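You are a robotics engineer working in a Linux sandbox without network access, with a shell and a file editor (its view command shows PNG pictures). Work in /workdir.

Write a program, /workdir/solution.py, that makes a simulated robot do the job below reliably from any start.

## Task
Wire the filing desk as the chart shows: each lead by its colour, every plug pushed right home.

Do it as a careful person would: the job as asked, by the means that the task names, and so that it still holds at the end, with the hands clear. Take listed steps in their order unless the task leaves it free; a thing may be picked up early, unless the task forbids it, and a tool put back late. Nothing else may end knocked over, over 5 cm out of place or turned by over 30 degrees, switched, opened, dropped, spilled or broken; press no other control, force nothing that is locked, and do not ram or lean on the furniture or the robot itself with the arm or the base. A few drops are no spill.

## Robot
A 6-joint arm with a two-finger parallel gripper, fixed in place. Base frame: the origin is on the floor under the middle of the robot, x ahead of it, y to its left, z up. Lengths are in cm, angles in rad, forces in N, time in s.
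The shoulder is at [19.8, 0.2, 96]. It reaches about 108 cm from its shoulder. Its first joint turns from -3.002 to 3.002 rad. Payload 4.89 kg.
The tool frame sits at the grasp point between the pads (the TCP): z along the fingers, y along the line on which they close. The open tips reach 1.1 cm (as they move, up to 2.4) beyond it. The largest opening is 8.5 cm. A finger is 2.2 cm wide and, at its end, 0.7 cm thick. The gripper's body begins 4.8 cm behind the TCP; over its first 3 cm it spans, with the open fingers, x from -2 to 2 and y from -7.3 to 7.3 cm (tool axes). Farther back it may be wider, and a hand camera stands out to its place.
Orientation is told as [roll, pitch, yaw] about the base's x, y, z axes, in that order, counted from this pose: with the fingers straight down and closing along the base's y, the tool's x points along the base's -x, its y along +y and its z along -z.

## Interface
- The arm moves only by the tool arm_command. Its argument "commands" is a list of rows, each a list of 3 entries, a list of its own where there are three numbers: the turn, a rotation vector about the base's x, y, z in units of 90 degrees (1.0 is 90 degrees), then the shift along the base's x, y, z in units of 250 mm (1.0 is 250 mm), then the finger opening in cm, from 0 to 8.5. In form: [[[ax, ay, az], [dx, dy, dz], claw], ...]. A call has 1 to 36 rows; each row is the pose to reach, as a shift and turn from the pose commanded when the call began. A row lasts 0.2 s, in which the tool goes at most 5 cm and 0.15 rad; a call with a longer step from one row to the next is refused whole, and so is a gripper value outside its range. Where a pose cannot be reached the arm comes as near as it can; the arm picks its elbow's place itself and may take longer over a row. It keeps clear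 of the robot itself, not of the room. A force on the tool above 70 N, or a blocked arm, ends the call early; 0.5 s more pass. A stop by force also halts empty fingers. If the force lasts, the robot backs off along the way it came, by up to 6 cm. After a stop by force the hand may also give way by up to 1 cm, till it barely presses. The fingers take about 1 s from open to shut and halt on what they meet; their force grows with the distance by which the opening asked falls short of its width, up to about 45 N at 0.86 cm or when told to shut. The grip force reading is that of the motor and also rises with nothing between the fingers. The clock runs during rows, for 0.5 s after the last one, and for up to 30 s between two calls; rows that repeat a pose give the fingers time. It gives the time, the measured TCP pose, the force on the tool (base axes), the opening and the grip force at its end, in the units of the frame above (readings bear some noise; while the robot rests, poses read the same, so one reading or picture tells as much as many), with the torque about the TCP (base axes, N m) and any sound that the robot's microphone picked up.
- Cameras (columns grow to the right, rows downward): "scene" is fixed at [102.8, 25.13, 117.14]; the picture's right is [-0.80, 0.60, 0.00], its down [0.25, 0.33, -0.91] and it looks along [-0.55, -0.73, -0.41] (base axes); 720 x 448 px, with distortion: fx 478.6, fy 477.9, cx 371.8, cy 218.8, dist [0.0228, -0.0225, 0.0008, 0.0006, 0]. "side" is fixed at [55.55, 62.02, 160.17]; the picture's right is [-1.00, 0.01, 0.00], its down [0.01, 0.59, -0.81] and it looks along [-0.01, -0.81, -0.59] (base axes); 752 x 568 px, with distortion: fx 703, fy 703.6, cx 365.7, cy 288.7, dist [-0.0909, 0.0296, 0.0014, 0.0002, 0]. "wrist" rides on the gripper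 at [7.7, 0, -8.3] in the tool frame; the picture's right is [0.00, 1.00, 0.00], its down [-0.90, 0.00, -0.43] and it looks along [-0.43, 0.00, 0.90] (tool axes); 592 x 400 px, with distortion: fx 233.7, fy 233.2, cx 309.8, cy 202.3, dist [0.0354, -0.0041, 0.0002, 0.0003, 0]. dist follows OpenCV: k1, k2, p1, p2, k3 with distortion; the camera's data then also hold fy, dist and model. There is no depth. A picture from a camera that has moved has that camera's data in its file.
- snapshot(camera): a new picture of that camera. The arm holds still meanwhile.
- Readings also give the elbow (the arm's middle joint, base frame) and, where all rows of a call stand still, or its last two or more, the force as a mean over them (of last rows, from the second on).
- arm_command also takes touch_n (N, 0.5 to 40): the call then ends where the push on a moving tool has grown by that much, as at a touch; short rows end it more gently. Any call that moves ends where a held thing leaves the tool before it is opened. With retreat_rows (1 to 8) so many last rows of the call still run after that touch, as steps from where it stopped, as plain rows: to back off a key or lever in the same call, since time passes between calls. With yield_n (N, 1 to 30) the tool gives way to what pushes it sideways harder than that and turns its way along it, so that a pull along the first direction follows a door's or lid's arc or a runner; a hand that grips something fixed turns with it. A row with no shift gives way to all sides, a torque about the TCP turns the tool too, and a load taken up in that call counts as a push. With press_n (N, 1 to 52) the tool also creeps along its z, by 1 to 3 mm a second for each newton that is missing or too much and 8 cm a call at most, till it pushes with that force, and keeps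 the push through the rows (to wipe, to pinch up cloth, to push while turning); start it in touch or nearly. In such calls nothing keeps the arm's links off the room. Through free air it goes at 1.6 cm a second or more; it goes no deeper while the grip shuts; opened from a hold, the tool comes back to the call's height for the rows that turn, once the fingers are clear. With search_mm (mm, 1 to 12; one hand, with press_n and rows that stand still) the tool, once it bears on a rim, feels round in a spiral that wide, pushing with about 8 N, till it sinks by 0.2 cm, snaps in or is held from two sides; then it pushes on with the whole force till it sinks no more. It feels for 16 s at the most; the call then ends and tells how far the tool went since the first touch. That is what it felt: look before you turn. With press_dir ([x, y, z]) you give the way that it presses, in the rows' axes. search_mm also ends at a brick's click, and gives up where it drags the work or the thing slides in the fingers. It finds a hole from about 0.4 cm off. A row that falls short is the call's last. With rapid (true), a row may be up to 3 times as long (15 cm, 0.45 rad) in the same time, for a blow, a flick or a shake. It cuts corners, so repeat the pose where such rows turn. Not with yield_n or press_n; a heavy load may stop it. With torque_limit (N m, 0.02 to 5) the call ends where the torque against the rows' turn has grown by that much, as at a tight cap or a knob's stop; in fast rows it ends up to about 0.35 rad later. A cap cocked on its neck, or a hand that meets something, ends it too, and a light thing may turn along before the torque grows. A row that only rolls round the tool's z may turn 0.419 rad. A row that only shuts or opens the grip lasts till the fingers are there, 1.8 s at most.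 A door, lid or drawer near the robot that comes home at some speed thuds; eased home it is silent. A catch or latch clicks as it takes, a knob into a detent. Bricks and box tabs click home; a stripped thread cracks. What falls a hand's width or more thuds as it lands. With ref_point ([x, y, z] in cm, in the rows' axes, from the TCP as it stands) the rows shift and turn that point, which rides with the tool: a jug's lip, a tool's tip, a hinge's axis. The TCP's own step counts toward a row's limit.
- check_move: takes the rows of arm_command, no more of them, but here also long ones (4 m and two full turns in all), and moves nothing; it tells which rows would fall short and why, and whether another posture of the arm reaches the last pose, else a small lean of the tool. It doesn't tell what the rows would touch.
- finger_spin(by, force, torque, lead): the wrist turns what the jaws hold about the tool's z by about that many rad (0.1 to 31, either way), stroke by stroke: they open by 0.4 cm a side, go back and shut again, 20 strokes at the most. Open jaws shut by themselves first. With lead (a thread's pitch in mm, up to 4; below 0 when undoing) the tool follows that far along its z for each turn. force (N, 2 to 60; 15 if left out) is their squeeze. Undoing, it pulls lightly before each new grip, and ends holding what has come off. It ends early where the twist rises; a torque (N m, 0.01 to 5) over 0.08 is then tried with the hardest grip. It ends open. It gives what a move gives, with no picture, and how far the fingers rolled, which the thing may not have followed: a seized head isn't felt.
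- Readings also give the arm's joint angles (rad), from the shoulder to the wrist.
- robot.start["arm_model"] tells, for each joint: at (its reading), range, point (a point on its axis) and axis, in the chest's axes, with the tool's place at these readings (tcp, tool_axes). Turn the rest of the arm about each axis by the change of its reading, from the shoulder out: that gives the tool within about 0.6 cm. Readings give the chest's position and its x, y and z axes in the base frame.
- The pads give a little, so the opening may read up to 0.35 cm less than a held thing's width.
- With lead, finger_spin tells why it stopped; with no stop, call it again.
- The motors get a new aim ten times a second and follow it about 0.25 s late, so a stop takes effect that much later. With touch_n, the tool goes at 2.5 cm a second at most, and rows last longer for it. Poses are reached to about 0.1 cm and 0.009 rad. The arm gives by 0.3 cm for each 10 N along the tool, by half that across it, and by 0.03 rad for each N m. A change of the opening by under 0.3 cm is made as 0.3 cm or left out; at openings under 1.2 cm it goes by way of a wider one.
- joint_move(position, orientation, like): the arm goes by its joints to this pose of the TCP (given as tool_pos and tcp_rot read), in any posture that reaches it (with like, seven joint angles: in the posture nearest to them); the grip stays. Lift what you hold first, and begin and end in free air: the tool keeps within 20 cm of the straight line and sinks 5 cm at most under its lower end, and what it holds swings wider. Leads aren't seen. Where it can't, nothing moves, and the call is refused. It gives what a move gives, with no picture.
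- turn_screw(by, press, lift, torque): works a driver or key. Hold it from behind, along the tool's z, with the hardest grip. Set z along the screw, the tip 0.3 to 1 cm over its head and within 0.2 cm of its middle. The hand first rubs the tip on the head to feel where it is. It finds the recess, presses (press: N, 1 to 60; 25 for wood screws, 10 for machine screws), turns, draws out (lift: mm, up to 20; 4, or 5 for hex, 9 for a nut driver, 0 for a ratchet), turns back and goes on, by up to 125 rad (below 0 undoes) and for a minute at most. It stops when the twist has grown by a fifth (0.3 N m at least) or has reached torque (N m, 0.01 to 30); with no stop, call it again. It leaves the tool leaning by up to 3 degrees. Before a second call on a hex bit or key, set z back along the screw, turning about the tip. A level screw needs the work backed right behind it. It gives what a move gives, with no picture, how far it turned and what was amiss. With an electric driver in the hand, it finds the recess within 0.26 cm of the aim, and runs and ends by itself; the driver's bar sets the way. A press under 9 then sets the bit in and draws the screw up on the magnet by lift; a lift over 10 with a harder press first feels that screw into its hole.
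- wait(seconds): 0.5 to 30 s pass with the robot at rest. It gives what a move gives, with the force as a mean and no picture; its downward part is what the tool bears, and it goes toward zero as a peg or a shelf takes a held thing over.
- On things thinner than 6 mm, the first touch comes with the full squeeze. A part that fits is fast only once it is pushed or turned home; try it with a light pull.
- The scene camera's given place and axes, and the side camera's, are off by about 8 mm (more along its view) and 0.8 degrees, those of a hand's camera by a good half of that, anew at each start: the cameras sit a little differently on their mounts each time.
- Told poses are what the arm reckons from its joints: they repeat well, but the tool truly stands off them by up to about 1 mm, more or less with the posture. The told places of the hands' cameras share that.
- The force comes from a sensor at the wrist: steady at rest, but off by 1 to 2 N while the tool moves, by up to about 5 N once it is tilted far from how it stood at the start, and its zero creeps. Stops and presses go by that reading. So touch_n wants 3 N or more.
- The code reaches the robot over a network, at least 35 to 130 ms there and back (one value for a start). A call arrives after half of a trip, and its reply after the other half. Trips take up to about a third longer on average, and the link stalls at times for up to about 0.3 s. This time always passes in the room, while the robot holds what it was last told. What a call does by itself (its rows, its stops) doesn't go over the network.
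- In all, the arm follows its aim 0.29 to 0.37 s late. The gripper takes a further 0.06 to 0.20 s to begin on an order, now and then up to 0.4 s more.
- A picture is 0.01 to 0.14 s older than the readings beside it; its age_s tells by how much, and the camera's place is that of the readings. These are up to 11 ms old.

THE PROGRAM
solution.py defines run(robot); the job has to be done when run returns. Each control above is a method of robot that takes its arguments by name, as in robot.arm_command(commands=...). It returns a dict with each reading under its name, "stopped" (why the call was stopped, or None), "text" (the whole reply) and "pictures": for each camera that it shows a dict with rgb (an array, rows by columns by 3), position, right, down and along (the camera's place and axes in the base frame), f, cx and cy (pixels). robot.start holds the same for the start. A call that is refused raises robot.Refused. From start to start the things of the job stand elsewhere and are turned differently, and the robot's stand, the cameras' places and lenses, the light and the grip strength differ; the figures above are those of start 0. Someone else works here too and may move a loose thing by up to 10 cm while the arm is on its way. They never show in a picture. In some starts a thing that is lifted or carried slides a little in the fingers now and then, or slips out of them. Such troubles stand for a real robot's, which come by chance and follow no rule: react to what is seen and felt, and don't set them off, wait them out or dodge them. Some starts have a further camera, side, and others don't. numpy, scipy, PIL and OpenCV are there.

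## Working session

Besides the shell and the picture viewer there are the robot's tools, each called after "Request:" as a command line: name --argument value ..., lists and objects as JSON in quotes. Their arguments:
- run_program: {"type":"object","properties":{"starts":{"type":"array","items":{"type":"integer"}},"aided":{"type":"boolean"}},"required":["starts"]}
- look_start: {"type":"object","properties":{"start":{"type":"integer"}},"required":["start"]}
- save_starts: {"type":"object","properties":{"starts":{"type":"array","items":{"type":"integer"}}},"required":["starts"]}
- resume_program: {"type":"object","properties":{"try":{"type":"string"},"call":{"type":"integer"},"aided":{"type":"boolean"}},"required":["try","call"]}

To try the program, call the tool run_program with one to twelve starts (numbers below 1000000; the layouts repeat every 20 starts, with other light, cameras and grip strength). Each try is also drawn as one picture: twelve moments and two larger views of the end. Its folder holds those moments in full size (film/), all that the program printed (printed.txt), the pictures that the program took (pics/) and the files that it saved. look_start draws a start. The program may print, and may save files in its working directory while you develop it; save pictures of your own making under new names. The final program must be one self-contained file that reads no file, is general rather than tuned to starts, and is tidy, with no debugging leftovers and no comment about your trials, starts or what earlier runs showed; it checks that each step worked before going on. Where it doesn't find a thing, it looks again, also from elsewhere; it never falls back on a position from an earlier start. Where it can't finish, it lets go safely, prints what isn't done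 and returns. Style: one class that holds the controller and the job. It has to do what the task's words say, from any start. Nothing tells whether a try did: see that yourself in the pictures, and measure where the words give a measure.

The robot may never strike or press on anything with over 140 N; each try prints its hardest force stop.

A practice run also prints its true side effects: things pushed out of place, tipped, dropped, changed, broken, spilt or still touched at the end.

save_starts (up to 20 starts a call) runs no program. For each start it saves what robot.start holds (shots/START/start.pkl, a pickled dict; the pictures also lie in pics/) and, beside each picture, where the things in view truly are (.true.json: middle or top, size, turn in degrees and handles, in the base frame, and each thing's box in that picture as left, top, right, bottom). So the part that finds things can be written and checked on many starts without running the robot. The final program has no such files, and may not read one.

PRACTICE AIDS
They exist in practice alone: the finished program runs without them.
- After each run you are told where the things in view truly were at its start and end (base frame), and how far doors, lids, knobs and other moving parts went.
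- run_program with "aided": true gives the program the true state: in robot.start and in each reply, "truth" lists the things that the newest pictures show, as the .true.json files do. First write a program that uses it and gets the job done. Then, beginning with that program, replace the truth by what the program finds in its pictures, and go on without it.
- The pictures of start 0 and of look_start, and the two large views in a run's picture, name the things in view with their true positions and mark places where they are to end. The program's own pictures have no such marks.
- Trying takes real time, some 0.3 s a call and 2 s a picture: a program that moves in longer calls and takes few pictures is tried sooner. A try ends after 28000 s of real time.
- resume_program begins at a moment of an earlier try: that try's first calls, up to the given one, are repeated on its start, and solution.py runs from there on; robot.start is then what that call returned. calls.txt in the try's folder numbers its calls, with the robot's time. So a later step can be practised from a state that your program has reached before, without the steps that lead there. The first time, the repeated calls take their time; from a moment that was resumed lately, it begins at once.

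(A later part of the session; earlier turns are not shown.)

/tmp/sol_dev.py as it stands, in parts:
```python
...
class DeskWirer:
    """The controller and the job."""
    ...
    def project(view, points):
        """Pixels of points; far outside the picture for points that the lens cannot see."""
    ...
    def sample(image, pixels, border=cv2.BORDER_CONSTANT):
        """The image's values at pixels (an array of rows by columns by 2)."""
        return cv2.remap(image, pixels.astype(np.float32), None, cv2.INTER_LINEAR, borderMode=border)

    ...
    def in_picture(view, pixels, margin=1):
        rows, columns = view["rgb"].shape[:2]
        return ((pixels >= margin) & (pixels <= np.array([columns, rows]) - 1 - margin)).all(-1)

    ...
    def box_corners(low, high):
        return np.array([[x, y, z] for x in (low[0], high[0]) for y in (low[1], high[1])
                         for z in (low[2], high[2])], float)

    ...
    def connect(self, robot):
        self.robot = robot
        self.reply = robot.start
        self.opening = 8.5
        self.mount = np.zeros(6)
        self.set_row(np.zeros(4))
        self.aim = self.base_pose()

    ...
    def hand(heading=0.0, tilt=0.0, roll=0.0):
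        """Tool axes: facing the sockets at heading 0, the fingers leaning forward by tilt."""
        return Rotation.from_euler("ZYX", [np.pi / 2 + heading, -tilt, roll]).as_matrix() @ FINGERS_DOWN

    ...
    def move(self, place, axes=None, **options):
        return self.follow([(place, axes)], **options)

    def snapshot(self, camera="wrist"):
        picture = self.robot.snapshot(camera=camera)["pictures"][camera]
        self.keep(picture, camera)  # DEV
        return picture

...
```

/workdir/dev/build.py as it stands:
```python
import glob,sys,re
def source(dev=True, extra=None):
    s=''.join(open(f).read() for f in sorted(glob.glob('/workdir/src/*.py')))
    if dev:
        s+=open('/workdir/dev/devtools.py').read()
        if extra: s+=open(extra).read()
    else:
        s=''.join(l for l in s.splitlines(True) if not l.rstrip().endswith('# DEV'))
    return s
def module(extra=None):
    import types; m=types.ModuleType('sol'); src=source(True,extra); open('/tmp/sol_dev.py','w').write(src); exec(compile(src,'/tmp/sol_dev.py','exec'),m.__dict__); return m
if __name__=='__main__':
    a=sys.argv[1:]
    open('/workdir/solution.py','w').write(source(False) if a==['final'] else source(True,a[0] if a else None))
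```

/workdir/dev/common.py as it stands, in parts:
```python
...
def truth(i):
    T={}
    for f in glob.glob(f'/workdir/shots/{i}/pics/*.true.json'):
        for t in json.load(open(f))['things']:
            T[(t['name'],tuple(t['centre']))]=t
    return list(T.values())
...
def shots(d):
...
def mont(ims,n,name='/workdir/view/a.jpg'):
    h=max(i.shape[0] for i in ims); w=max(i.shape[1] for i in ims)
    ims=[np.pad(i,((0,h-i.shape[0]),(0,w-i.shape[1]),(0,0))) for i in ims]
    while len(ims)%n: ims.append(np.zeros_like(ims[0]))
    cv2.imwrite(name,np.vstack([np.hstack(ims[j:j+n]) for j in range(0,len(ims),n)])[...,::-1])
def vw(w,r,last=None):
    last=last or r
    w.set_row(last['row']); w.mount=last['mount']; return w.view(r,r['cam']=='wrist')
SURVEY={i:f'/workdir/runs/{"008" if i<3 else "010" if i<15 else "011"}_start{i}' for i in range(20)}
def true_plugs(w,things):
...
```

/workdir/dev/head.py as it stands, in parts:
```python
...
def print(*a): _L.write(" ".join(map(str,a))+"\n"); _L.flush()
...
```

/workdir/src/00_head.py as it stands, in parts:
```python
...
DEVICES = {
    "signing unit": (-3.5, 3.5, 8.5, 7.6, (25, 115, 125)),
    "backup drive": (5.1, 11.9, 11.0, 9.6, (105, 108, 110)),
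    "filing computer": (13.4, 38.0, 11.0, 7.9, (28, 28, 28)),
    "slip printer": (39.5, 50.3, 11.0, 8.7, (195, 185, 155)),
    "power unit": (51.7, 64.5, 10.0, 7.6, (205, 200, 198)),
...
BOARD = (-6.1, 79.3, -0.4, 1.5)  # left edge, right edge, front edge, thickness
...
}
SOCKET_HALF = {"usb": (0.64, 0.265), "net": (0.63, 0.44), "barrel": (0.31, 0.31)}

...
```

```bash
cd /workdir; grep -v "   mv" runs/012_start16/log.txt | grep -v TRY | cut -c1-520
```

```text
   2.4 c2 rough [75.388 49.803 73.177 -1.522] [76.477 44.854 71.844 -1.519] 0.63 [79.647 45.822 71.644 -1.576]
  21.0 c26 calibration 34 0.26 0.85 [ 0.087  0.329 -0.036 -0.001 -0.001 -0.006] [79.453 46.047 72.49  -1.571]
  23.4 c28 white [(array([16.548, -6.151,  0.51 ]), np.float64(0.00012774774000412492), 90), (array([22.048, -6.15 ,  0.51 ]), np.float64(0.00012774774000412492), 90)]
  44.3 c36 RES white 0 0 0 t 12.7 tip [-0.11  1.02  0.3 ] F [  1. -10.  -0.]  | time_s: 44.3 tool_pos: [77.24, 20.46, 78.72] tcp_rot: [-0.014, -0.052, -0.025] contact_force: [-1.1, -0.6, -0.7] mean force: [-9.82, -0.69, -0.39] ft_torque: [0.13, 0.01, -0.01] grip_width: 1.68 grasp_force: 37.9 joint angles: [0.105, 0.794, 0.0, 1.415, 2.262, 1.592, 0.129] elbow: [36.1, 3.91, 125.79] joints allow a turn about the tool's z of: [2.793, -3.142] the tool went since the first touch: [
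  44.3 c37 TRUE [(array([25.65, -1.35,  4.01]), np.float64(-0.02), 85)]
  54.6 c42 RES white 0.3 0 0 t 6.0 tip [0.04 1.01 0.07] F [-0. -9.  1.] snap | stopped in row 2: it sank and bears again, or is held from two sides; the commanded pose is now the measured one
  54.6 c43 TRUE [(array([25.65, -1.25,  3.81]), np.float64(0.0), 89)]
  66.7 c48 RES white 0 0.3 0 t 8.0 tip [-0.02  1.01  0.08] F [-0. -9.  1.] snap | time_s: 66.7 tool_pos: [77.23, 20.37, 78.5] tcp_rot: [-0.005, -0.126, 0.002] contact_force: [-2.2, 0.1, -0.2] mean force: [-9.19, 0.28, 0.88] ft_torque: [-0.04, -0.08, -0.01] grip_width: 1.68 grasp_force: 37.7 joint angles: [0.103, 0.778, 0.0, 1.485, 2.388, 1.588, 0.099] elbow: [35.6, 3.8, 126.3] joints allow a turn about the tool's z of: [2.967, -3.142] the tool went since the first touch: [1.04,
  66.7 c49 TRUE [(array([25.65, -1.15,  3.81]), np.float64(0.0), 90)]
  81.5 c54 RES white 0 -0.3 0 t 10.7 tip [0.01 1.11 0.12] F [-1. -8.  0.] snap | stopped in row 2: it sank and bears again, or is held from two sides; the commanded pose is now the measured one
  81.5 c55 TRUE [(array([25.65, -1.25,  3.81]), np.float64(0.0), 89)]
  94.7 c60 RES white 0.35 0.35 0 t 8.7 tip [-0.04  1.06  0.18] F [ 0. -9.  0.] snap | stopped in row 2: it sank and bears again, or is held from two sides; the commanded pose is now the measured one
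  94.7 c61 TRUE [(array([25.65, -1.25,  3.91]), np.float64(0.0), 87)]
 106.9 c66 RES white 0 0.6 0 t 8.1 tip [-0.02  1.05  0.21] F [-0. -9.  0.] snap | stopped in row 2: it sank and bears again, or is held from two sides; the commanded pose is now the measured one
 106.9 c67 TRUE [(array([25.65, -1.25,  3.91]), np.float64(0.0), 86)]
 129.3 c72 RES white 0 0 0.12 t 17.8 tip [0.06 0.56 0.22] F [-1. -8.  0.]  | None
 129.3 c73 TRUE [(array([25.65, -1.65,  3.71]), np.float64(0.0), 94)]
 142.4 c78 RES white 0 0 -0.12 t 8.8 tip [0.06 0.73 0.57] F [ -0. -11.   0.]  | stopped in row 2: it sank and bears again, or is held from two sides; the commanded pose is now the measured one
 142.4 c79 TRUE [(array([25.65, -1.75,  4.51]), np.float64(0.0), 71)]
 161.1 c84 RES white 0 0 0.25 t 13.8 tip [0.08 0.31 0.35] F [ -1. -10.   1.]  | stopped in row 2: it sank and bears again, or is held from two sides; the commanded pose is now the measured one
 161.1 c85 TRUE [(array([25.75, -1.85,  3.51]), np.float64(0.04), 99)]
 172.7 c90 RES white 0 0 -0.2 t 6.9 tip [-0.05  0.74  0.44] F [  1. -12.   1.]  | stopped in row 2: it sank and bears again, or is held from two sides; the commanded pose is now the measured one
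 172.7 c91 TRUE [(array([25.65, -1.75,  4.51]), np.float64(0.0), 69)]
 181.3 c97 yellow [(array([49.248, -5.447,  0.61 ]), np.float64(-0.401297980218692), 90), (array([ 65.849, -12.345,   0.61 ]), np.float64(-0.38384468769874847), 90)]
 201.9 c105 RES yellow 0 0 0 t 12.1 tip [0.07 0.94 0.22] F [-0. -9.  0.]  | time_s: 201.9 tool_pos: [76.89, -22.52, 78.54] tcp_rot: [0.002, -0.1, 0.024] contact_force: [-1.1, 0.1, -0.2] mean force: [-8.95, 0.04, 0.5] ft_torque: [-0.01, -0.04, -0.03] grip_width: 1.47 grasp_force: 37.3 joint angles: [-0.506, 0.787, 0.0, 1.45, 2.323, 1.518, -0.529] elbow: [32.71, -14.02, 126.0] joints allow a turn about the tool's z of: [3.491, -2.443] the tool went since the first touch: [0
 201.9 c106 TRUE [(array([68.55, -1.54,  4.01]), np.float64(0.02), 85)]
 212.0 c111 RES yellow 0.3 0 0 t 6.0 tip [0.06 0.9  0.18] F [-1. -9.  1.]  | stopped in row 2: it sank and bears again, or is held from two sides; the commanded pose is now the measured one
 212.0 c112 TRUE [(array([68.55, -1.54,  3.91]), np.float64(0.02), 86)]
 227.4 c117 RES yellow 0 0.3 0 t 11.3 tip [-0.02  0.83  0.25] F [ 0. -9.  0.]  | time_s: 227.4 tool_pos: [76.78, -22.43, 78.57] tcp_rot: [0.002, -0.126, -0.009] contact_force: [-1.4, 1.4, -1.2] mean force: [-9.27, -0.25, 0.02] ft_torque: [0.02, 0.03, 0.04] grip_width: 1.47 grasp_force: 38.6 joint angles: [-0.51, 0.777, 0.0, 1.478, 2.365, 1.51, -0.496] elbow: [32.4, -13.89, 126.32] joints allow a turn about the tool's z of: [3.491, -2.443] the tool went since the first touch: [
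 227.4 c118 TRUE [(array([68.45, -1.64,  4.01]), np.float64(0.0), 85)]
 238.0 c123 RES yellow 0 -0.3 0 t 6.5 tip [0.02 0.97 0.18] F [-0. -9.  1.]  | stopped in row 2: it sank and bears again, or is held from two sides; the commanded pose is now the measured one
 238.0 c124 TRUE [(array([68.55, -1.44,  3.91]), np.float64(0.0), 87)]
 250.3 c129 RES yellow 0.35 0.35 0 t 8.2 tip [0.03 0.81 0.28] F [-0. -9.  1.]  | stopped in row 2: it sank and bears again, or is held from two sides; the commanded pose is now the measured one
 250.3 c130 TRUE [(array([68.55, -1.64,  4.01]), np.float64(0.0), 85)]
 262.0 c135 RES yellow 0 0.6 0 t 7.6 tip [0.04 0.76 0.25] F [-1. -8.  1.]  | stopped in row 2: it sank and bears again, or is held from two sides; the commanded pose is now the measured one
 262.0 c136 TRUE [(array([68.55, -1.64,  4.01]), np.float64(0.0), 85)]
 273.9 c141 RES yellow 0 0 0.12 t 7.6 tip [-0.03  1.05  0.55] F [ -0. -13.   2.]  | stopped in row 2: it sank and bears again, or is held from two sides; the commanded pose is now the measured one
 273.9 c142 TRUE [(array([68.45, -1.44,  3.91]), np.float64(0.0), 88)]
 296.4 c147 RES yellow 0 0 -0.12 t 18.3 tip [0.07 0.77 0.33] F [ 1. -9. -0.]  | stopped in row 2: it sank and bears again, or is held from two sides; the commanded pose is now the measured one
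 296.4 c148 TRUE [(array([68.55, -1.84,  4.31]), np.float64(0.02), 76)]
 318.8 c153 RES yellow 0 0 0.25 t 17.7 tip [-0.02  0.77  0.52] F [ -0. -10.   1.]  | stopped in row 2: it sank and bears again, or is held from two sides; the commanded pose is now the measured one
 318.8 c154 TRUE [(array([68.45, -1.74,  3.51]), np.float64(0.0), 98)]
 336.9 c159 RES yellow 0 0 -0.2 t 13.6 tip [0.1  0.74 0.21] F [ -0. -10.   1.]  | stopped in row 2: it sank and bears again, or is held from two sides; the commanded pose is now the measured one
 336.9 c160 TRUE [(array([68.55, -1.84,  4.41]), np.float64(0.02), 73)]
 344.7 c166 red [(array([39.948, -5.948,  0.61 ]), np.float64(-0.13949859241954243), 90), (array([45.048, -6.647,  0.61 ]), np.float64(-0.13949859241954243), 90)]
 364.0 c174 RES red 0 0 0 t 11.3 tip [-0.15  0.77  0.4 ] F [  0. -10.   2.]  | time_s: 364.0 tool_pos: [76.99, -1.3, 78.77] tcp_rot: [-0.007, -0.056, -0.038] contact_force: [-1.6, -0.5, 0.4] mean force: [-10.07, -0.43, 2.15] ft_torque: [0.0, 0.03, -0.01] grip_width: 1.2 grasp_force: 37.9 joint angles: [-0.209, 0.731, 0.0, 1.539, 2.327, 1.569, -0.171] elbow: [33.91, -5.2, 127.6] joints allow a turn about the tool's z of: [3.142, -2.793] the tool went since the first touch: [0
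 364.0 c175 TRUE [(array([47.45, -1.65,  4.11]), np.float64(-0.03), 82)]
 376.0 c180 RES red 0.3 0 0 t 7.7 tip [0.08 0.83 0.44] F [ -0. -13.   2.]  | stopped in row 2: it sank and bears again, or is held from two sides; the commanded pose is now the measured one
 376.0 c181 TRUE [(array([47.45, -1.55,  4.11]), np.float64(0.0), 81)]
 398.0 c186 RES red 0 0.3 0 t 17.7 tip [-0.09  0.41  0.11] F [ 1. -8. -1.]  | time_s: 398.0 tool_pos: [76.63, -1.36, 78.48] tcp_rot: [-0.042, -0.184, 0.009] contact_force: [-12.4, 0.0, -1.8] mean force: [-7.67, -1.35, -0.65] ft_torque: [0.11, 0.37, 0.05] grip_width: 1.2 grasp_force: 37.9 joint angles: [-0.209, 0.705, 0.0, 1.66, 2.552, 1.573, -0.215] elbow: [33.11, -5.0, 128.31] joints allow a turn about the tool's z of: [3.142, -2.793] the tool went since the first touch: [
 398.0 c187 TRUE [(array([47.45, -1.65,  3.91]), np.float64(0.0), 88)]
 408.4 c192 RES red 0 -0.3 0 t 6.3 tip [-0.02  0.75  0.31] F [ -0. -13.   2.]  | stopped in row 2: it sank and bears again, or is held from two sides; the commanded pose is now the measured one
 408.4 c193 TRUE [(array([47.45, -1.55,  4.01]), np.float64(0.0), 84)]
 420.2 c198 RES red 0.35 0.35 0 t 7.8 tip [0.03 0.71 0.47] F [ -0. -11.   2.]  | stopped in row 2: it sank and bears again, or is held from two sides; the commanded pose is now the measured one
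 420.2 c199 TRUE [(array([47.55, -1.65,  4.11]), np.float64(0.0), 81)]
 432.4 c204 RES red 0 0.6 0 t 8.1 tip [-0.02  0.73  0.59] F [  0. -12.   1.]  | stopped in row 2: it sank and bears again, or is held from two sides; the commanded pose is now the measured one
 432.4 c205 TRUE [(array([47.45, -1.65,  4.21]), np.float64(0.0), 78)]
 443.9 c210 RES red 0 0 0.12 t 7.0 tip [-0.05  0.76  0.55] F [ -0. -13.   2.]  | stopped in row 2: it sank and bears again, or is held from two sides; the commanded pose is now the measured one
 443.9 c211 TRUE [(array([47.45, -1.55,  3.91]), np.float64(0.0), 87)]
 455.0 c216 RES red 0 0 -0.12 t 7.0 tip [-0.    0.6   0.44] F [  1. -12.   1.]  | stopped in row 2: it sank and bears again, or is held from two sides; the commanded pose is now the measured one
 455.0 c217 TRUE [(array([47.45, -1.75,  4.41]), np.float64(0.0), 74)]
 474.2 c222 RES red 0 0 0.25 t 14.1 tip [-0.14  0.31  0.31] F [ -0. -10.   2.]  | stopped in row 2: it sank and bears again, or is held from two sides; the commanded pose is now the measured one
 474.2 c223 TRUE [(array([47.45, -1.85,  3.51]), np.float64(-0.03), 99)]
 496.4 c228 RES red 0 0 -0.2 t 17.6 tip [-0.14  0.21  0.02] F [ 1. -7.  1.]  | None
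 496.4 c229 TRUE [(array([47.45, -1.85,  4.21]), np.float64(0.02), 78)]
```

```bash
cd /workdir && cat > dev/v3.py <<'E'
import sys; sys.path.insert(0,'dev')
from common import *
import os
d='/workdir/runs/012_start16'
fs=sorted(glob.glob(d+'/pics/*wrist.png'),key=lambda s:int(s.split('/')[-1].split('_')[0]))
print(len(fs))
fs=fs[-30:]
ims=[]
for k in (0,8,10,18,20,28):
    im=cv2.imread(fs[k])[::-1,::-1,::-1]
    ims.append(cv2.resize(im[130:290,200:360],None,fx=3.3,fy=3.3,interpolation=cv2.INTER_CUBIC))
mont(ims,3)
E
python3 dev/v3.py
```

```text
40
```

View /workdir/view/a.jpg

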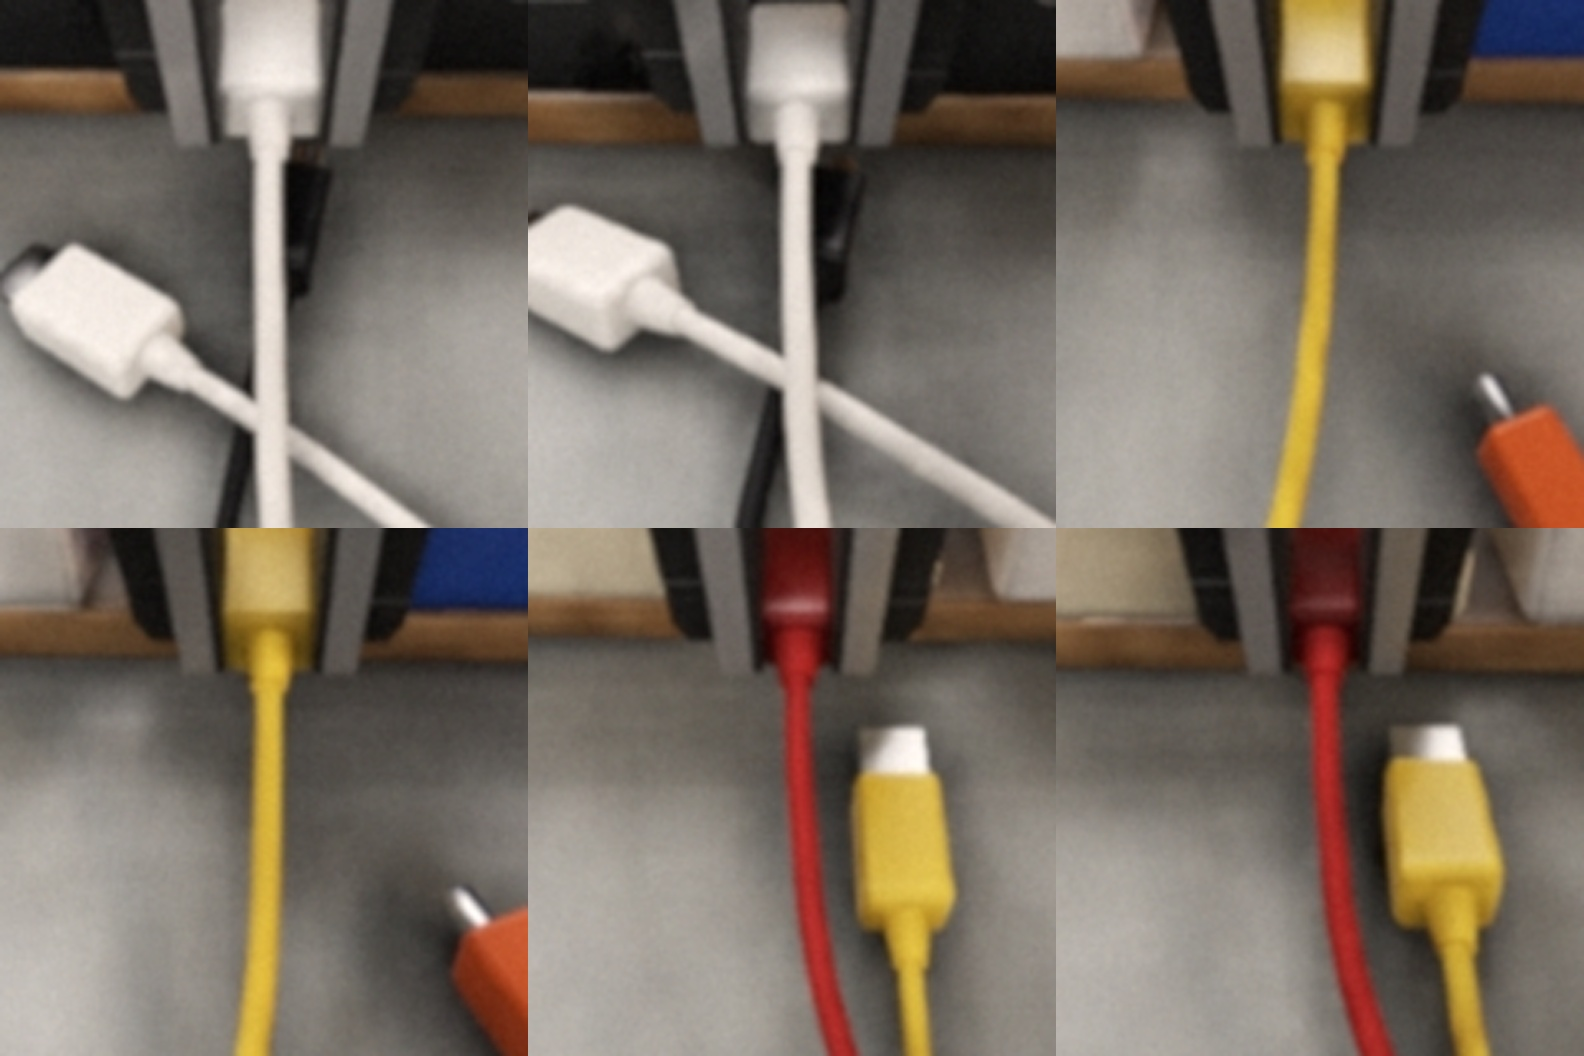

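```bash
cd /workdir
cat > dev/c1.py <<'E'
import sys; sys.path.insert(0,'dev')
import build; from common import *
M=build.module(); w=M.DeskWirer()
from collections import defaultdict
D=defaultdict(list)
for i in range(20):
    S=shots(SURVEY[i]); low=[r for r in S if r['tag'] in('low','top')]
    V=[vw(w,r,S[-1]) for r in low]
    T=true_plugs(w,truth(i))
    dd=[]
    for v in V:
        X,Y=np.meshgrid(np.arange(-12,85,1.),np.arange(-24,-3,1.))
        px=w.project(v,np.stack([X,Y,0*X],-1)); ok=w.in_picture(v,px)&(px[...,1]<240)
        desk=np.median(w.sample(v['rgb'],px)[ok],0); dd.append(desk)
        rgb=v['rgb'].astype(np.float32)*(desk.mean()/desk).astype(np.float32)
        for c,p,h,t in T:
            q=w.project(v,p+[0,0,0.5])
            if w.in_picture(v,q,20) and abs(p[0]-v['place'][0])<12 and q[1]<240:
                col=cv2.getRectSubPix(rgb,(3,3),tuple(q)).mean((0,1))
                hsv=cv2.cvtColor(col[None,None].astype(np.float32),cv2.COLOR_RGB2HSV)[0,0]
                D[c].append([(hsv[0]+30)%360-30,hsv[1],hsv[2]/desk.mean()])
    print(i,np.min(dd,0),np.max(dd,0))
for c in D: print(c,len(D[c]),'\n',np.percentile(D[c],[0,2,50,98,100],axis=0).T.round(2))
E
python3 dev/c1.py
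```

```text
0 [192. 191. 184.] [220. 222. 217.]
1 [144. 134. 122.] [193.  179.5 166. ]
2 [175. 174. 164.] [236. 239. 231.]
3 [169. 156. 147.] [213. 199. 190.]
4 [174. 175. 167.] [220. 223. 219.]
5 [154.  154.5 144.5] [192. 197. 193.]
6 [130. 135. 133.] [168.  177.5 179. ]
7 [153.5 154.  148. ] [202.5 206.  204. ]
8 [187. 181. 168.] [229. 225. 215.]
9 [175. 168. 155.] [218. 216. 206.]
10 [166.  164.5 157. ] [212. 214. 208.]
11 [169. 167. 156.] [216. 217. 212.]
12 [157. 156. 147.] [215. 215. 211.]
13 [185. 174. 165.] [250. 240. 232.]
14 [154. 165. 157.] [194. 204. 194.]
15 [164. 167. 165.] [206. 212. 215.]
16 [161. 153. 145.] [222. 217. 211.]
17 [143. 136. 125.] [201. 199. 192.]
18 [196. 196. 200.] [248. 249. 253.]
19 [161. 149. 138.] [206. 196. 187.]
green 117 
 [[125.01 128.34 135.22 143.16 144.54]
 [  0.29   0.3    0.54   0.61   0.63]
 [  0.68   0.71   0.85   1.     1.11]]
purple 76 
 [[132.87 244.21 267.17 272.52 272.92]
 [  0.2    0.23   0.54   0.63   0.65]
 [  0.78   0.9    0.99   1.16   1.18]]
red 122 
 [[-3.35 -2.51  0.97  3.7   4.65]
 [ 0.36  0.38  0.67  0.76  0.79]
 [ 0.77  0.94  1.12  1.27  1.36]]
yellow 97 
 [[45.41 46.09 51.55 61.22 64.65]
 [ 0.28  0.28  0.59  0.72  0.74]
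 [ 1.14  1.15  1.31  1.49  1.64]]
white 81 
 [[-26.6  -14.53 219.33 292.98 299.21]
 [  0.     0.01   0.03   0.09   0.09]
 [  1.15   1.17   1.29   1.59   1.6 ]]
```

```bash
cd /workdir && cat > dev/x_h.py <<'E'

def run(robot):
    w=DeskWirer(); w.connect(robot)
    c=robot.start['pictures']['scene']
    p=np.array(c['position'])+45*np.array(c['along'])*[1,1,0]; p[2]=c['position'][2]-22
    a=np.arctan2(c['along'][1],c['along'][0])
    w.move((55,-25,112),w.hand(-np.pi/2))
    w.move(p,w.hand(a+np.pi/2),hold=2); w.snapshot('scene'); w.snapshot()
    for o in (3.0,1.6):
        w.move(p,opening=o); w.snapshot('scene'); w.snapshot()
    w.move(p,w.hand(a),hold=2); w.snapshot('scene')
E
python3 dev/build.py dev/x_h.py
```

```text
(no output)
```

Request:
run_program --starts '[0]'

```text
start 0: the program ran to its end; ended at 15 s after 12 calls; force stops 0; side effects: none; picture: runs/013_start0/film.png
truly, at the start (base frame, cm): green lead middle [61.6, -20.5, 72.8]; green plug middle [68.8, -27.0, 73.0], turned -151.0 degrees; green plug middle [63.2, -30.1, 73.1], turned -153.0 degrees; purple lead middle [78.9, -12.9, 72.8]; purple plug middle [83.9, -20.7, 73.0], turned -163.0 degrees; purple plug middle [79.1, -22.1, 73.0], turned -163.0 degrees; white lead middle [64.6, -30.6, 72.8]; white plug middle [71.5, -36.9, 73.0], turned -150.0 degrees; white plug middle [66.8, -39.7, 73.0], turned -150.0 degrees; yellow lead middle [22.5, -51.2, 72.1]; yellow plug middle [36.5, -53.2, 73.1], turned -137.0 degrees; yellow plug middle [23.3, -65.4, 73.1], turned -137.0 degrees; red lead middle [41.5, -47.9, 72.8]; red plug middle [48.8, -53.6, 73.1], turned -144.0 degrees; red plug middle [44.6, -56.7, 73.1], turned -144.0 degrees; black lead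 middle [51.7, -41.7, 72.8]
truly, at the end (base frame, cm): green lead middle [61.6, -20.5, 72.8]; green plug middle [68.8, -27.0, 73.0], turned -151.0 degrees; green plug middle [63.2, -30.1, 73.1], turned -153.0 degrees; purple lead middle [78.9, -12.9, 72.8]; purple plug middle [83.9, -20.7, 73.0], turned -163.0 degrees; purple plug middle [79.1, -22.1, 73.0], turned -163.0 degrees; white lead middle [64.6, -30.6, 72.8]; white plug middle [71.5, -36.9, 73.0], turned -150.0 degrees; white plug middle [66.8, -39.7, 73.0], turned -150.0 degrees; yellow lead middle [22.5, -51.2, 72.1]; yellow plug middle [36.5, -53.2, 73.1], turned -137.0 degrees; yellow plug middle [23.3, -65.4, 73.1], turned -137.0 degrees; red lead middle [41.5, -47.9, 72.8]; red plug middle [48.8, -53.6, 73.1], turned -144.0 degrees; red plug middle [44.6, -56.7, 73.1], turned -144.0 degrees; black lead middle [51.7, -41.7, 72.8]
```

```bash
cd /workdir && cat > dev/v4.py <<'E'
import sys; sys.path.insert(0,'dev')
import build; from common import *
M=build.module(); w=M.DeskWirer()
S=shots('/workdir/runs/013_start0')
ims=[]
sc=[r for r in S if r['cam']=='scene']
for k,r in enumerate(sc):
    v=vw(w,r); p,R=r['tool']
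    a=R[:,1] if k<3 else R[:,0]
    s=0.05
    A,Z=np.meshgrid(np.arange(-10,12 if k==3 else 10,s),np.arange(-28,5,s))
    P=p+A[...,None]*a+Z[...,None]*R[:,2]
    im=cv2.remap(v['rgb'],w.project(v,P).astype(np.float32),None,cv2.INTER_CUBIC)
    im=(255*(im/255.)**0.6).astype(np.uint8)
    for z in range(-28,5,2):
        y=int((z+28)/s); im[y,::4]=(255,255,0); cv2.putText(im,str(z),(0,y),0,0.4,(255,255,0))
    for x in range(-10,10,2):
        im[::4,int((x+10)/s)]=(255,255,0)
    ims.append(im)
mont(ims,4)
mont([r['rgb'][::-1,::-1] for r in S if r['cam']=='wrist'],3,'/workdir/view/b.jpg')
E
python3 dev/v4.py
```

```text
(no output)
```

View /workdir/view/a.jpg

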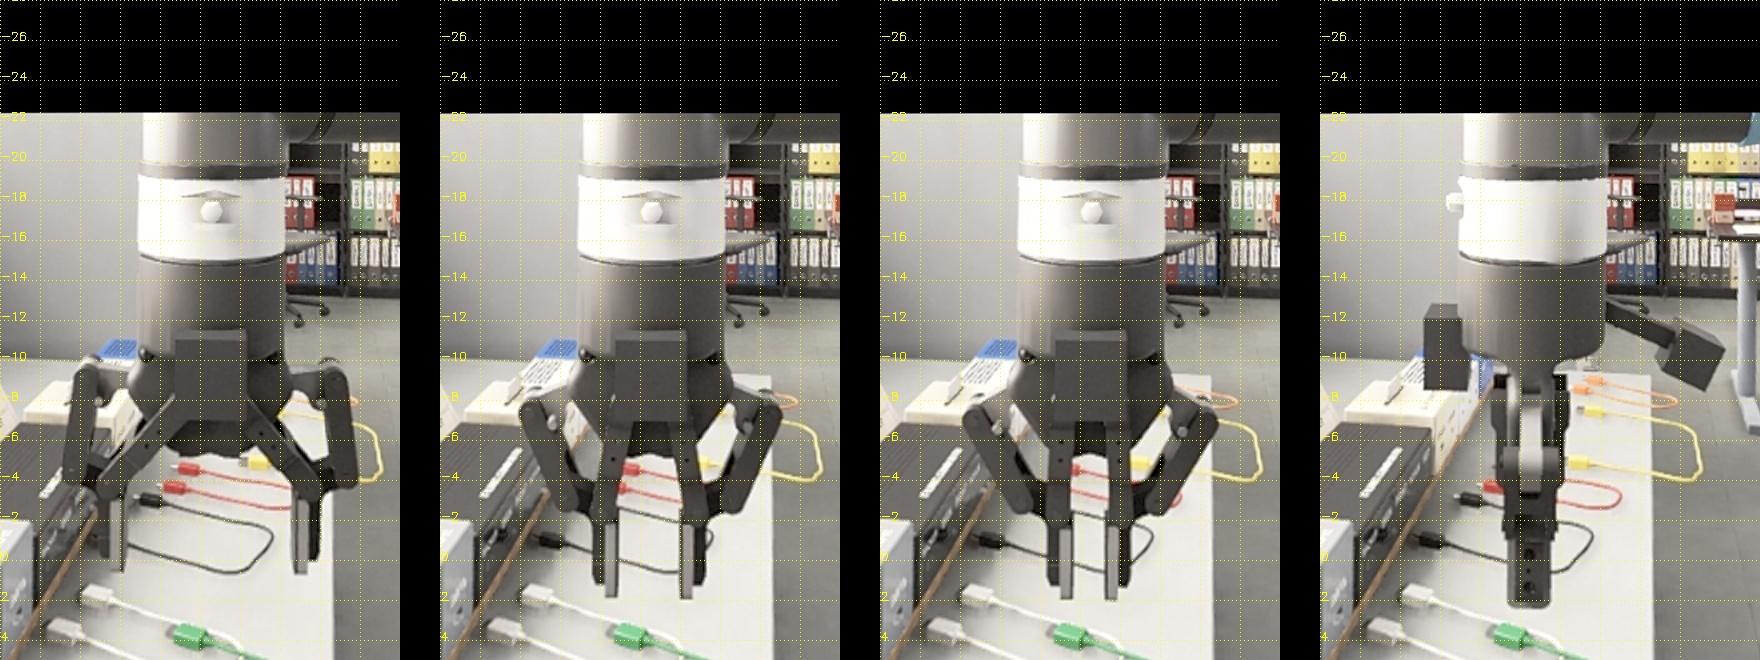

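View /workdir/view/b.jpg

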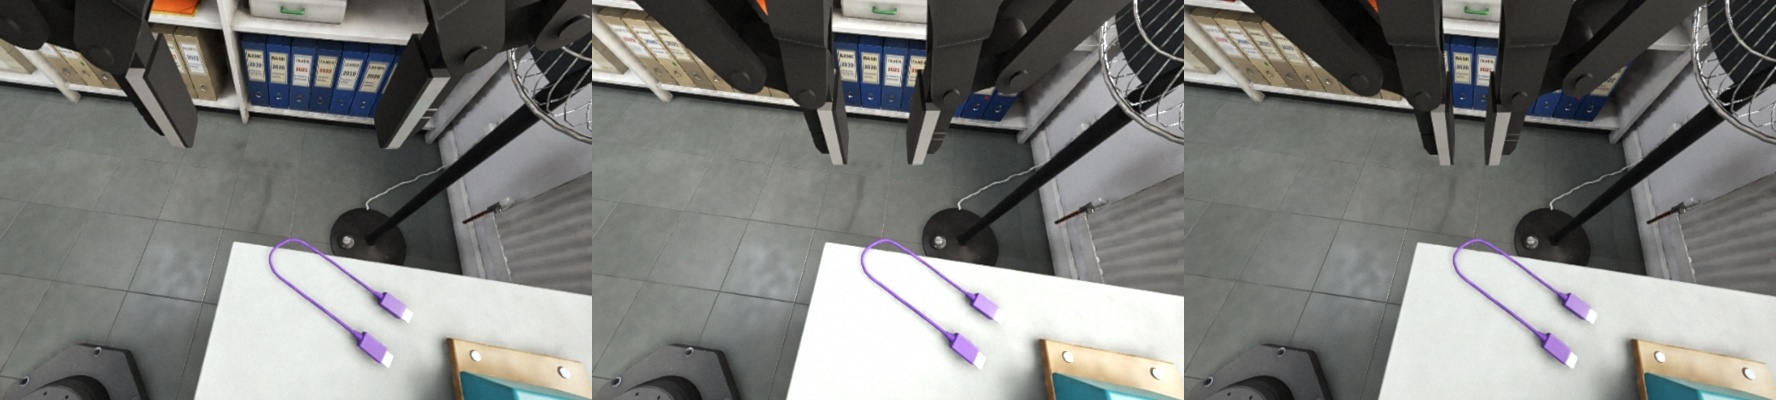

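```bash
cd /workdir && python3 - <<'E'
import re
s=open('src/00_head.py').read()
s=s.replace('''SOCKET_HALF =''','''DESK = (-13.0, 86.0, -25.3)  # left edge, right edge, front edge
HUES = {"red": (-14, 10), "orange": (10, 34), "yellow": (37, 75), "green": (105, 160), "purple": (245, 295)}
# kind: the body's width, height and length, and the length of the metal tip
PLUGS = {"usb": (1.7, 1.1, 2.4, 0.9), "net": (1.5, 1.3, 2.4, 1.25), "barrel": (1.2, 1.2, 2.4, 0.9)}
BOOT = (1.0, 0.36, 0.22)  # length, and radius at the body and at the cable
CABLE_RADIUS = 0.175
SOCKET_HALF =''')
open('src/00_head.py','w').write(s)
E
cat > src/40_plugs.py <<'E'
    # ---------------------------------------------------------- leads and plugs

    def plan(self, picture, low, high, step):
        """The desk between two corners as if seen from straight above, with each lead's colour picked out."""
        view = self.view(picture)
        x, y = np.meshgrid(np.arange(low[0], high[0], step), np.arange(low[1], high[1], step))
        pixels = self.project(view, np.stack([x, y, np.full_like(x, PLAN_Z)], -1))
        rgb = self.sample(cv2.GaussianBlur(view["rgb"].astype(np.float32), (0, 0), 0.5), pixels, cv2.BORDER_REPLICATE)
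        seen = self.in_picture(view, pixels) & (pixels[..., 1] < view["centre"][1] + 0.11 * view["focal"][1])
        plan = {"place": view["place"], "low": np.array(low, float), "step": step, "seen": seen}
        left, front = self.on_plan(plan, (DESK[0] + 0.3, DESK[2] + 0.3, 0.0)) * step + low
        right = self.on_plan(plan, (DESK[1] - 0.3, 0.0, 0.0))[0] * step + low[0]
        corners = self.on_plan(plan, self.box_corners((BOARD[0] - 0.1, BOARD[2] - 0.1, 0), (BOARD[1] + 0.1, 11, BOARD[3])))
        board = np.zeros(seen.shape, np.uint8)
        cv2.fillConvexPoly(board, cv2.convexHull(corners.round().astype(np.int32)), 1)
        for edge, other, depth, top, _ in DEVICES.values():
            corners = self.on_plan(plan, self.box_corners((edge, 0, 0), (other, depth, top)))
            cv2.fillConvexPoly(board, cv2.convexHull(corners.round().astype(np.int32)), 1)
        free = seen & (board == 0)
        desk = free & (x > left) & (x < right) & (y > front)
        grey = np.median(rgb[desk] if desk.any() else rgb.reshape(-1, 3), axis=0) + 1
        plan["maps"] = self.lead_maps(rgb / grey, free, desk, step)
        plan["rgb"] = rgb  # DEV
        return plan

    @staticmethod
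    def lead_maps(rgb, free, desk, step):
        """How much each place looks like each lead (0 to 1); rgb is 1 for the desk's usual grey."""
        def ramp(values, zero, one):
            return np.clip((values - zero) / (one - zero), 0, 1)

        hue, saturation, value = cv2.split(cv2.cvtColor(rgb.astype(np.float32), cv2.COLOR_RGB2HSV))
        chroma = saturation * value
        maps = {}
        for colour, (first, last) in HUES.items():
            off = abs((hue - (first + last) / 2 + 180) % 360 - 180) - (last - first) / 2
            maps[colour] = ramp(off, 2, -2) * ramp(chroma / (value + 0.25), 0.07, 0.3) * free
        plain = ramp(chroma, 0.22, 0.12) * desk
        light = rgb.mean(-1)
        disc = cv2.getStructuringElement(cv2.MORPH_ELLIPSE, (2 * int(1.4 / step) + 1,) * 2)
        above = cv2.morphologyEx(np.where(desk, light, 0).astype(np.float32), cv2.MORPH_CLOSE, disc)
        below = cv2.morphologyEx(np.where(desk, light, 9).astype(np.float32), cv2.MORPH_OPEN, disc)
        maps["black"] = ramp(light / (above + 0.01), 0.68, 0.42) * ramp(light, 0.62, 0.45) * plain * ramp(saturation, 0.5, 0.3)
        maps["white"] = ramp(light / (below + 0.01), 1.08, 1.3) * ramp(light, 0.95, 1.1) * plain
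        return {colour: found.astype(np.float32) for colour, found in maps.items()}

    @staticmethod
    def on_plan(plan, points):
        """Where a plan shows points, in its columns and rows."""
        points = np.asarray(points, float)
        place = plan["place"]
        stretch = (place[2] - PLAN_Z) / np.maximum(place[2] - points[..., 2:], 1.0)
        return (place[:2] + (points[..., :2] - place[:2]) * stretch - plan["low"]) / plan["step"]

E
sed -i 's/^CABLE_RADIUS = 0.175/CABLE_RADIUS = 0.175\nPLAN_Z = 0.6/' src/00_head.py
cat >> dev/common.py <<'E'
PAL={'red':(255,0,0),'orange':(255,140,0),'yellow':(255,255,0),'green':(0,220,0),'purple':(170,60,255),'black':(0,120,255),'white':(255,255,255)}
def paint(plan):
    im=np.zeros(plan['seen'].shape+(3,),np.float32)+30*plan['seen'][...,None]
    for c,m in plan['maps'].items(): im+=m[...,None]*PAL[c]
    return np.clip(im,0,255).astype(np.uint8)
E
cat > dev/v5.py <<'E'
import sys; sys.path.insert(0,'dev')
import build; from common import *
M=build.module(); w=M.DeskWirer()
ims=[]
for i in map(int,sys.argv[1:]):
    S=shots(SURVEY[i]); top=[r for r in S if r['tag']=='top']
    r=top[1]; vw(w,r,S[-1])
    pl=w.plan(r,(-4,-27),(40,1),0.1)
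    ims+= [pl['rgb'].astype(np.uint8)[::-1],paint(pl)[::-1]]
mont(ims,4)
E
python3 dev/v5.py 0 1 2 6 8 13 16 18 17 12
```

```text
(no output)
```

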